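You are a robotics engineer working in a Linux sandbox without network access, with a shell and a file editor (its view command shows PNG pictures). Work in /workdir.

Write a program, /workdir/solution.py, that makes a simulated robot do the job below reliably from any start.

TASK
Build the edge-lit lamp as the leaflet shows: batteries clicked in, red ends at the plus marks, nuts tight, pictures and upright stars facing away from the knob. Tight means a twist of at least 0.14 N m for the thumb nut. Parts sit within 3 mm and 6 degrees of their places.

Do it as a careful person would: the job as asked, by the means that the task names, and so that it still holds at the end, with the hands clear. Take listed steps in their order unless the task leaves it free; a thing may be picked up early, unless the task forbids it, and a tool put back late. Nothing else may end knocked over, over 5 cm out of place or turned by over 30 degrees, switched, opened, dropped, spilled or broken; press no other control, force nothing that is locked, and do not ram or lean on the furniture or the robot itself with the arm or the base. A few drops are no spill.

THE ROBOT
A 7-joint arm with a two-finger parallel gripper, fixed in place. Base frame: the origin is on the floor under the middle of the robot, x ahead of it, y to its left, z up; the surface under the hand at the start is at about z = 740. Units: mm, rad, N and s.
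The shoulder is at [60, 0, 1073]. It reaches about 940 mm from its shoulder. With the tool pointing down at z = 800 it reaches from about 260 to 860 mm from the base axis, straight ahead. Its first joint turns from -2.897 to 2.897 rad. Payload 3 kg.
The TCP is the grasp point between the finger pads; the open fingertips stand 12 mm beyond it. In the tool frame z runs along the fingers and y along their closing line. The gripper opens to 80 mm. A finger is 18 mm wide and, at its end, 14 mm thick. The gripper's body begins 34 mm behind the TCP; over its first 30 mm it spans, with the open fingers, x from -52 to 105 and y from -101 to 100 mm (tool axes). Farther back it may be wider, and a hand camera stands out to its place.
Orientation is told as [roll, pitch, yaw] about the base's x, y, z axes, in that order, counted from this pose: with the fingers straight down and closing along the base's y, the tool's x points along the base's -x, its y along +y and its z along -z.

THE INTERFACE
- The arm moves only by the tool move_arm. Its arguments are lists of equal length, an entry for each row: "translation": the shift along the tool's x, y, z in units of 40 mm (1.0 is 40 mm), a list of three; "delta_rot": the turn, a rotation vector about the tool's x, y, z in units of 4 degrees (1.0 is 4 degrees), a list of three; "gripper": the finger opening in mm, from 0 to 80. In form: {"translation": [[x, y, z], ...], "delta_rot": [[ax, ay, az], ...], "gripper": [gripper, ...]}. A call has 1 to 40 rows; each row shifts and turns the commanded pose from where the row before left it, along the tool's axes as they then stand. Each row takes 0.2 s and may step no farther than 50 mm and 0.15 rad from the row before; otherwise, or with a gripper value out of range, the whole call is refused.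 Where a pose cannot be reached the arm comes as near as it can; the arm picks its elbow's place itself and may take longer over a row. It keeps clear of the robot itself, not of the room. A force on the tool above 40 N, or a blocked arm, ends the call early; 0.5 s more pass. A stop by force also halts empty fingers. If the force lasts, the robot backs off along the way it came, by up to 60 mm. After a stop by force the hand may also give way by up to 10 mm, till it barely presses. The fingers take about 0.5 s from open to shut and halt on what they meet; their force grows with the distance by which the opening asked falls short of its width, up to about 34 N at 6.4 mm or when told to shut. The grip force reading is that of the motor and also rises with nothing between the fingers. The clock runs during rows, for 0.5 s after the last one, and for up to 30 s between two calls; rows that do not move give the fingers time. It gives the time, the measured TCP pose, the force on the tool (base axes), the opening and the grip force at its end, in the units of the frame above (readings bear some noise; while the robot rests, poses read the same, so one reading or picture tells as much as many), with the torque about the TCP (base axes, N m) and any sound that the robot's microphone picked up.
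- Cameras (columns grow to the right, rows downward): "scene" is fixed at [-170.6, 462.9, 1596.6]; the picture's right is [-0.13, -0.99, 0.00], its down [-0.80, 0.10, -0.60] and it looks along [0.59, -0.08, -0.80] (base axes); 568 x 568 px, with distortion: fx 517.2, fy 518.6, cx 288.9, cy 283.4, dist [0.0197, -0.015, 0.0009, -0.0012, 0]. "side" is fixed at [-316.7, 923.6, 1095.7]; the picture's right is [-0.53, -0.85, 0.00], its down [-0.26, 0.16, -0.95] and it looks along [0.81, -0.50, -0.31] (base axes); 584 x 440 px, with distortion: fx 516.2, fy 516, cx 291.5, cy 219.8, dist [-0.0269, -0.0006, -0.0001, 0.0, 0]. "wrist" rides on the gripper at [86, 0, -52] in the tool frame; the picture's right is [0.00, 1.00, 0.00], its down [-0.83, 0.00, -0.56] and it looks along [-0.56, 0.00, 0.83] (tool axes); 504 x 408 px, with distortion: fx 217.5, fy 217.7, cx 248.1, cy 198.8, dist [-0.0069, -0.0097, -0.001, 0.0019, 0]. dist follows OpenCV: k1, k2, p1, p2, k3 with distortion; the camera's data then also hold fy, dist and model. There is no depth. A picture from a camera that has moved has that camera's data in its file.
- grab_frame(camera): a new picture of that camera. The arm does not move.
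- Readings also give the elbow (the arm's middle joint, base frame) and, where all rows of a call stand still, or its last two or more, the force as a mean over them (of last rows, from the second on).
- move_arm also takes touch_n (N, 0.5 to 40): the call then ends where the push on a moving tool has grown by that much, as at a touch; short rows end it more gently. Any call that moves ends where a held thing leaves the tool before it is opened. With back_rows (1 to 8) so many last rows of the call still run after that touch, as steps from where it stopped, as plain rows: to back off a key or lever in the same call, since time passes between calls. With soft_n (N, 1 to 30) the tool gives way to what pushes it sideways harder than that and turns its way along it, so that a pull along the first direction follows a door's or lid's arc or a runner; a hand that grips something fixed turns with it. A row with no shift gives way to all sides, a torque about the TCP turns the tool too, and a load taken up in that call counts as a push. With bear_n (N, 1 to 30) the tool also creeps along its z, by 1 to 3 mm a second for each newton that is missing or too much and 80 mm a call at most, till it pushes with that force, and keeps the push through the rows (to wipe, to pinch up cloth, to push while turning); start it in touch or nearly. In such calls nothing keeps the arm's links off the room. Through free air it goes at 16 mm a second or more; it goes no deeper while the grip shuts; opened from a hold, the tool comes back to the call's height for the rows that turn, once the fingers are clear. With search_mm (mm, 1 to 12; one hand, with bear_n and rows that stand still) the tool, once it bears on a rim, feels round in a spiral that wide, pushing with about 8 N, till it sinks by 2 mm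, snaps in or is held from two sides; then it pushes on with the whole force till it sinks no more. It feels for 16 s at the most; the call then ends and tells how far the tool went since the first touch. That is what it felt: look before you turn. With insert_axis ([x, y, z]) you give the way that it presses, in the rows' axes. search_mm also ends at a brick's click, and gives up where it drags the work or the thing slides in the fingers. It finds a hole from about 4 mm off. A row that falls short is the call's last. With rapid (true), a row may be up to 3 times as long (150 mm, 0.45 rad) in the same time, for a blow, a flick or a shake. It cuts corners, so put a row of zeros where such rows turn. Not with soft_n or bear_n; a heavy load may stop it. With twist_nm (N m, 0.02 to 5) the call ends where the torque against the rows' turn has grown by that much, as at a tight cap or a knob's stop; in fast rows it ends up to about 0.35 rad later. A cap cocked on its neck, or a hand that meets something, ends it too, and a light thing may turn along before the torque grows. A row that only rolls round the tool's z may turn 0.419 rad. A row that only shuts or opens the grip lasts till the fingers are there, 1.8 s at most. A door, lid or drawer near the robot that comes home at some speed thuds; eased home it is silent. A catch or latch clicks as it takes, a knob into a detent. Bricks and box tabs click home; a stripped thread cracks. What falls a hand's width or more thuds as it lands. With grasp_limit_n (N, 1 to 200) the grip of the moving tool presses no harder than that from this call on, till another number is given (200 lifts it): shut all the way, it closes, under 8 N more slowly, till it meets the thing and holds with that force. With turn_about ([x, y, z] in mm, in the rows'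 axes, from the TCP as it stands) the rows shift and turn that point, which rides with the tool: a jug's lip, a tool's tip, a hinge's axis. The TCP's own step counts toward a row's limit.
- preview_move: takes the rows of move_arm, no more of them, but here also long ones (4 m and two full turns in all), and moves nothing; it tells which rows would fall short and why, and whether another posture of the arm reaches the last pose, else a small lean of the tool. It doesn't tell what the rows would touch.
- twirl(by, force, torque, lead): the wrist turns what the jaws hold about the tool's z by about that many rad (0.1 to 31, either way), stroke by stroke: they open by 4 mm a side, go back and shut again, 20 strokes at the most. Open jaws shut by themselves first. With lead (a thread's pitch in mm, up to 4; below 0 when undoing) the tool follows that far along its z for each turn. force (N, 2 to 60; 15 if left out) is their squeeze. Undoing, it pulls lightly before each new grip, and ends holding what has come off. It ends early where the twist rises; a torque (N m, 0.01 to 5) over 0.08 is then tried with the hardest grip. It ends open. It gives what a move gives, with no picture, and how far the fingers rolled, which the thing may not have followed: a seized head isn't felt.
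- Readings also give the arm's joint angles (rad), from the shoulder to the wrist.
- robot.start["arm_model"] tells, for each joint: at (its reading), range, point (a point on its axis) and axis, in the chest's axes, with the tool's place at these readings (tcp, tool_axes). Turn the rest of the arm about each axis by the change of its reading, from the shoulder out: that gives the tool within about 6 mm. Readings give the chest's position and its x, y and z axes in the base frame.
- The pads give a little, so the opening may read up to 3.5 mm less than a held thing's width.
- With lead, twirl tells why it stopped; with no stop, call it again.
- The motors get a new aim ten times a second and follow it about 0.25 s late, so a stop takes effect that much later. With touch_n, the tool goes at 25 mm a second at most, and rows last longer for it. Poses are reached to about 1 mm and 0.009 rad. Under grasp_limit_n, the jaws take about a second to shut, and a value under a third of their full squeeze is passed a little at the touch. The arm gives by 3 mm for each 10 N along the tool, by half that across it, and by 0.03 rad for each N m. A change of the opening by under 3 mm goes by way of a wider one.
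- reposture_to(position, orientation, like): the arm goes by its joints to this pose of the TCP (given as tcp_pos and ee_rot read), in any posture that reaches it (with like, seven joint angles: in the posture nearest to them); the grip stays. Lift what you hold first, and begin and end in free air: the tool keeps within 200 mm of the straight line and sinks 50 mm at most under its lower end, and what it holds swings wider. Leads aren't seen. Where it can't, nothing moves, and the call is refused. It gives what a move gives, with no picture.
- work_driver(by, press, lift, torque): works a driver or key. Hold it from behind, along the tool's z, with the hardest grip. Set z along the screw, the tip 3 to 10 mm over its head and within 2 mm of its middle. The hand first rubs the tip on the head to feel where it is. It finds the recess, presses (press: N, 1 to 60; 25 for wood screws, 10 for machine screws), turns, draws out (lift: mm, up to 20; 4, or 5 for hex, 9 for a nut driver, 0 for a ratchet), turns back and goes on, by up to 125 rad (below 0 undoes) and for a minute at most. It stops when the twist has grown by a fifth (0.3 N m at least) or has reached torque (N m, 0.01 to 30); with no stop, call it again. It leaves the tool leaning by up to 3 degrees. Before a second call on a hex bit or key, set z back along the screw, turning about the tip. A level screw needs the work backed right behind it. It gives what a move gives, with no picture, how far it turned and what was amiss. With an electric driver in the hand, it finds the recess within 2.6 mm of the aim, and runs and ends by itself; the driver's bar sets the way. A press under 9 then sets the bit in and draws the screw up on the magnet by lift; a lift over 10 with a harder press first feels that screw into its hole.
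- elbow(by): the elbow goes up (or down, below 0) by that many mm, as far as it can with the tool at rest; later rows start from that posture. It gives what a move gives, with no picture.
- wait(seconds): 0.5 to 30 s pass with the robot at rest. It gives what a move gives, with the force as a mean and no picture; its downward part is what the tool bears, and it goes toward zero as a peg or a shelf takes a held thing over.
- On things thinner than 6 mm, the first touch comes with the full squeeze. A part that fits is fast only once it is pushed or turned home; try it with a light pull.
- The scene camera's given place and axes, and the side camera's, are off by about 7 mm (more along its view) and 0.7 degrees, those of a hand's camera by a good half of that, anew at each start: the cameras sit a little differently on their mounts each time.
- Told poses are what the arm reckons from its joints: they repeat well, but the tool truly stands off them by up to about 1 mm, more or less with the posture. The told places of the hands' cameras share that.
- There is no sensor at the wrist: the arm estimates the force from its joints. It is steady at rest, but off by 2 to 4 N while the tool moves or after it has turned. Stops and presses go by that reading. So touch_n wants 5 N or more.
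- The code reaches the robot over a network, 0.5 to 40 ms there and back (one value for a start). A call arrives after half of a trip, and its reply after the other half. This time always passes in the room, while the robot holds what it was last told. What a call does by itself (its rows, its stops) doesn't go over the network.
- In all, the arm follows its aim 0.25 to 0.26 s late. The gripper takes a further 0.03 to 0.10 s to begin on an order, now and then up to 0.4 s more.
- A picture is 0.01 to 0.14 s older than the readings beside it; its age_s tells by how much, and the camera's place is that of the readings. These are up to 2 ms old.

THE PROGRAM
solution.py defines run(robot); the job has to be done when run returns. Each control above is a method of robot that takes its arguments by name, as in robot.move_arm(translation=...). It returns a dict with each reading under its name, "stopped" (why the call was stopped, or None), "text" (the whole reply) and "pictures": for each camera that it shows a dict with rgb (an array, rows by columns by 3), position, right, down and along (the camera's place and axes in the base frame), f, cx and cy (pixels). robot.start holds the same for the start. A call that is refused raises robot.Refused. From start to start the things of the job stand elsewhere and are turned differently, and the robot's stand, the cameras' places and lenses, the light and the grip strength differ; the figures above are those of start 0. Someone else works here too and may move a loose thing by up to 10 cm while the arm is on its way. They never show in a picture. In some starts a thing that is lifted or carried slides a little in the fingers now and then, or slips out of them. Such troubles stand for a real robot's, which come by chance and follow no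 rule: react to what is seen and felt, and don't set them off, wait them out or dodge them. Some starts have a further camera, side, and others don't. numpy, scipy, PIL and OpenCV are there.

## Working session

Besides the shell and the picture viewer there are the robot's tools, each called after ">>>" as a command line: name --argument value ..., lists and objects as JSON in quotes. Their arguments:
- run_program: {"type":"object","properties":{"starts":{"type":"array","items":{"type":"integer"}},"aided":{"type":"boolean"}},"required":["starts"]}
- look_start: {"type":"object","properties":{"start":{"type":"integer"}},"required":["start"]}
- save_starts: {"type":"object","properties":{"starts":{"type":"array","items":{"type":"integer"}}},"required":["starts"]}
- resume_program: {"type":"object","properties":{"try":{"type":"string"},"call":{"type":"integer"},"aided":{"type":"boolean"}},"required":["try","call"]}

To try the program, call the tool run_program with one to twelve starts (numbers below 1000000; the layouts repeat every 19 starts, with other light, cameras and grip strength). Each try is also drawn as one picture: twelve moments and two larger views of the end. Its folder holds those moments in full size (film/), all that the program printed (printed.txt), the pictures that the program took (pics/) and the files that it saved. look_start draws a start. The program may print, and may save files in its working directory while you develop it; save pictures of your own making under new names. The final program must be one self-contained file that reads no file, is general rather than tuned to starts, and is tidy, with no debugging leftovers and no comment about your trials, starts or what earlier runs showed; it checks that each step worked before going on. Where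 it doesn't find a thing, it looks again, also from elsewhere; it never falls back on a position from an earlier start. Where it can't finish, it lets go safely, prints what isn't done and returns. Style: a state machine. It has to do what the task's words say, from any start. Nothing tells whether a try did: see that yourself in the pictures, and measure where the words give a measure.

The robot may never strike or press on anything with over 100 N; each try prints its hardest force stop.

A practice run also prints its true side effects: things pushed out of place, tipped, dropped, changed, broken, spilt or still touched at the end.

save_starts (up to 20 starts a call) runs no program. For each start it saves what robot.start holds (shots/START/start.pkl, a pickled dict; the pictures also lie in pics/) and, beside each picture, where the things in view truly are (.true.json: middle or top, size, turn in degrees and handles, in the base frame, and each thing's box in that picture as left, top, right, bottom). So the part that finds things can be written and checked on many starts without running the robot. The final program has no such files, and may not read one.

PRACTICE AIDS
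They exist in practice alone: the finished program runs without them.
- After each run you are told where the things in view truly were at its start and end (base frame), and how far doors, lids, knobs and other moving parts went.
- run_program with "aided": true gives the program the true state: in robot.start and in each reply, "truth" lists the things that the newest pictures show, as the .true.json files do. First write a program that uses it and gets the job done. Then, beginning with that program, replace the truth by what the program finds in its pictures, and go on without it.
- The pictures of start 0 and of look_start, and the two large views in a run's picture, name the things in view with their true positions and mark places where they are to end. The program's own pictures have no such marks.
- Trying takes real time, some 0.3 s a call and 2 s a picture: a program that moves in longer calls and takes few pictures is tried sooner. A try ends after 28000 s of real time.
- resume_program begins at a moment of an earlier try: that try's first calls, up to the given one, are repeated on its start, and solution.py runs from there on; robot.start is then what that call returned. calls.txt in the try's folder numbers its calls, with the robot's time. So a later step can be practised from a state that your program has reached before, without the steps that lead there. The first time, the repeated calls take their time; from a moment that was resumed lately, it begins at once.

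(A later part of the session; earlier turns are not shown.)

View /tmp/ends.png

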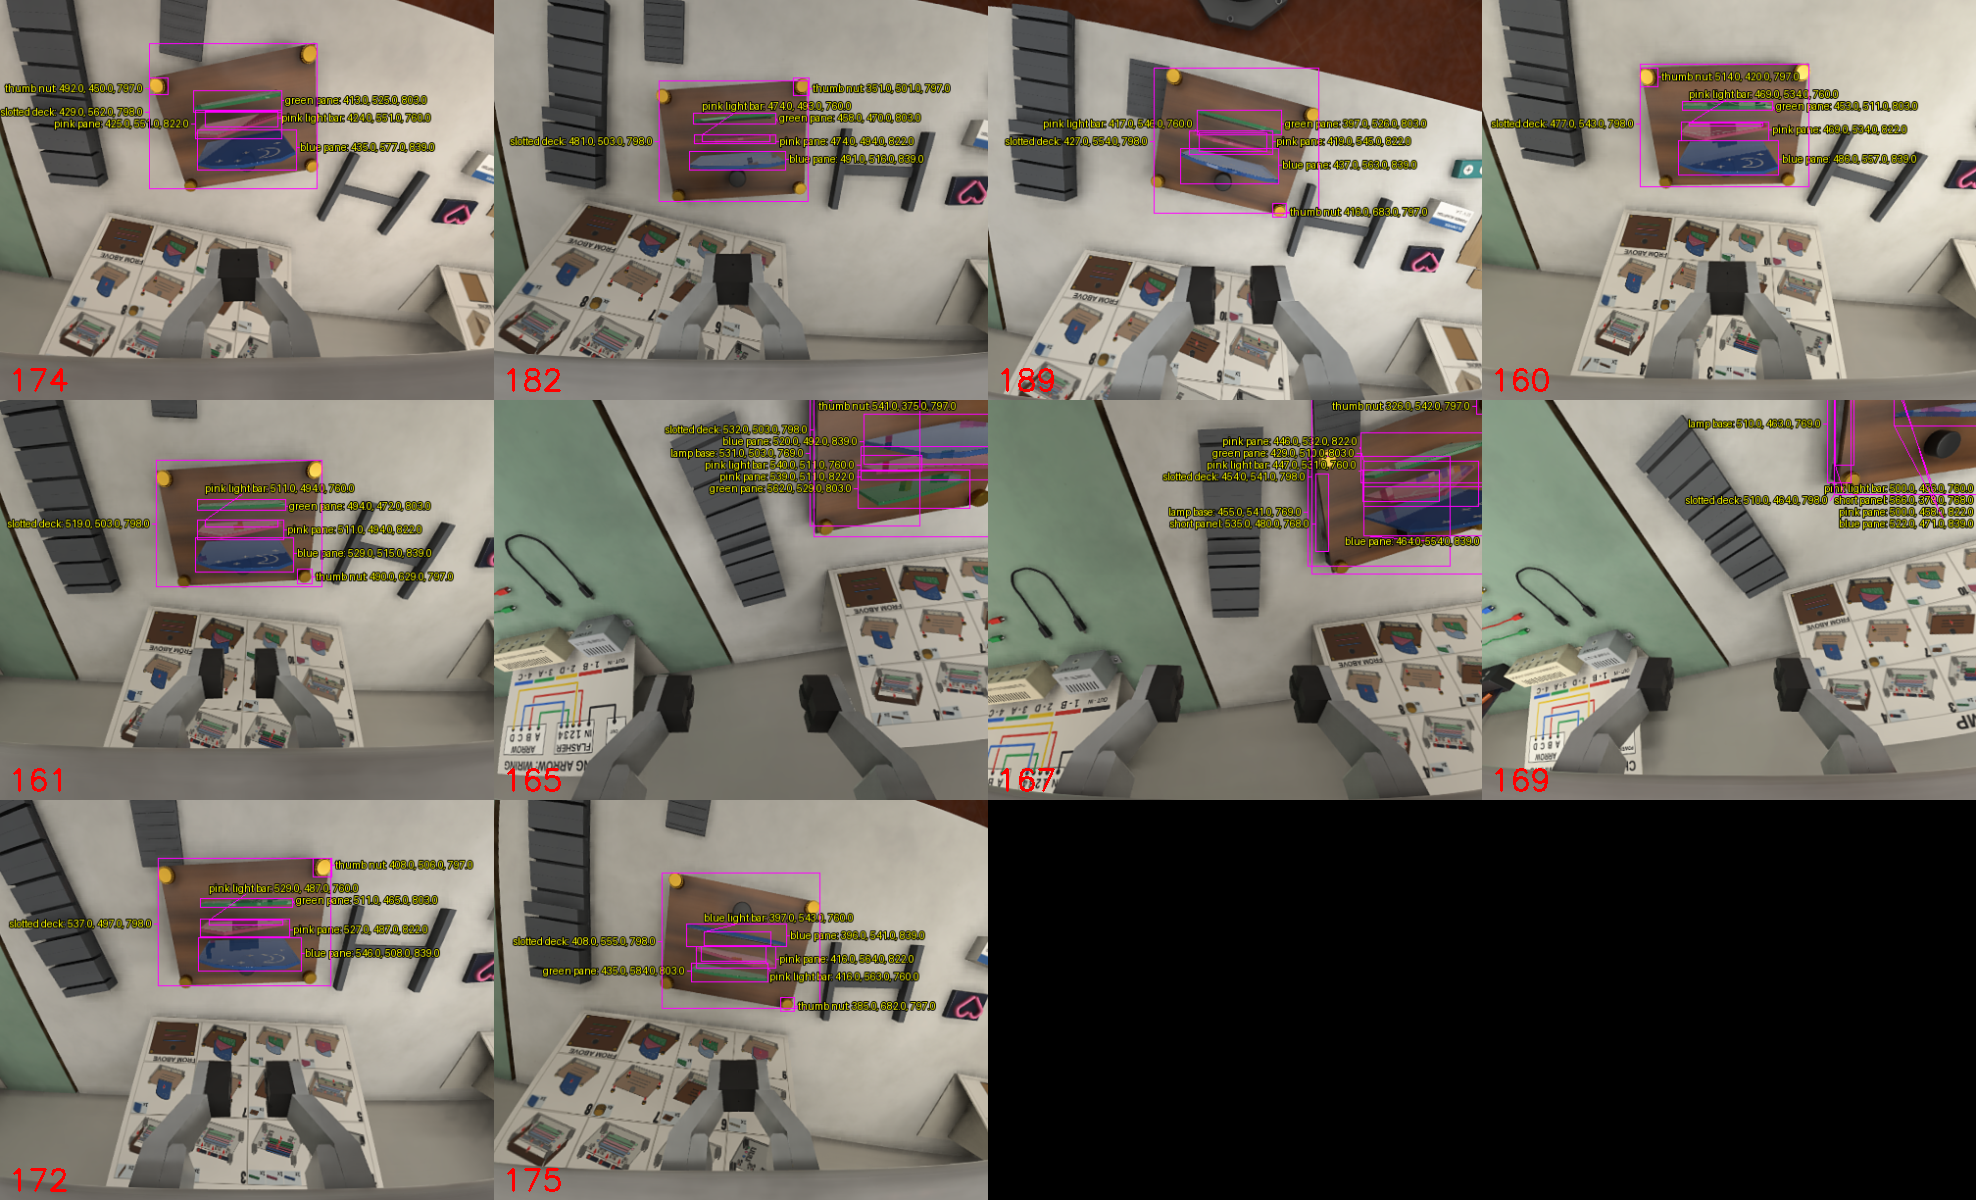

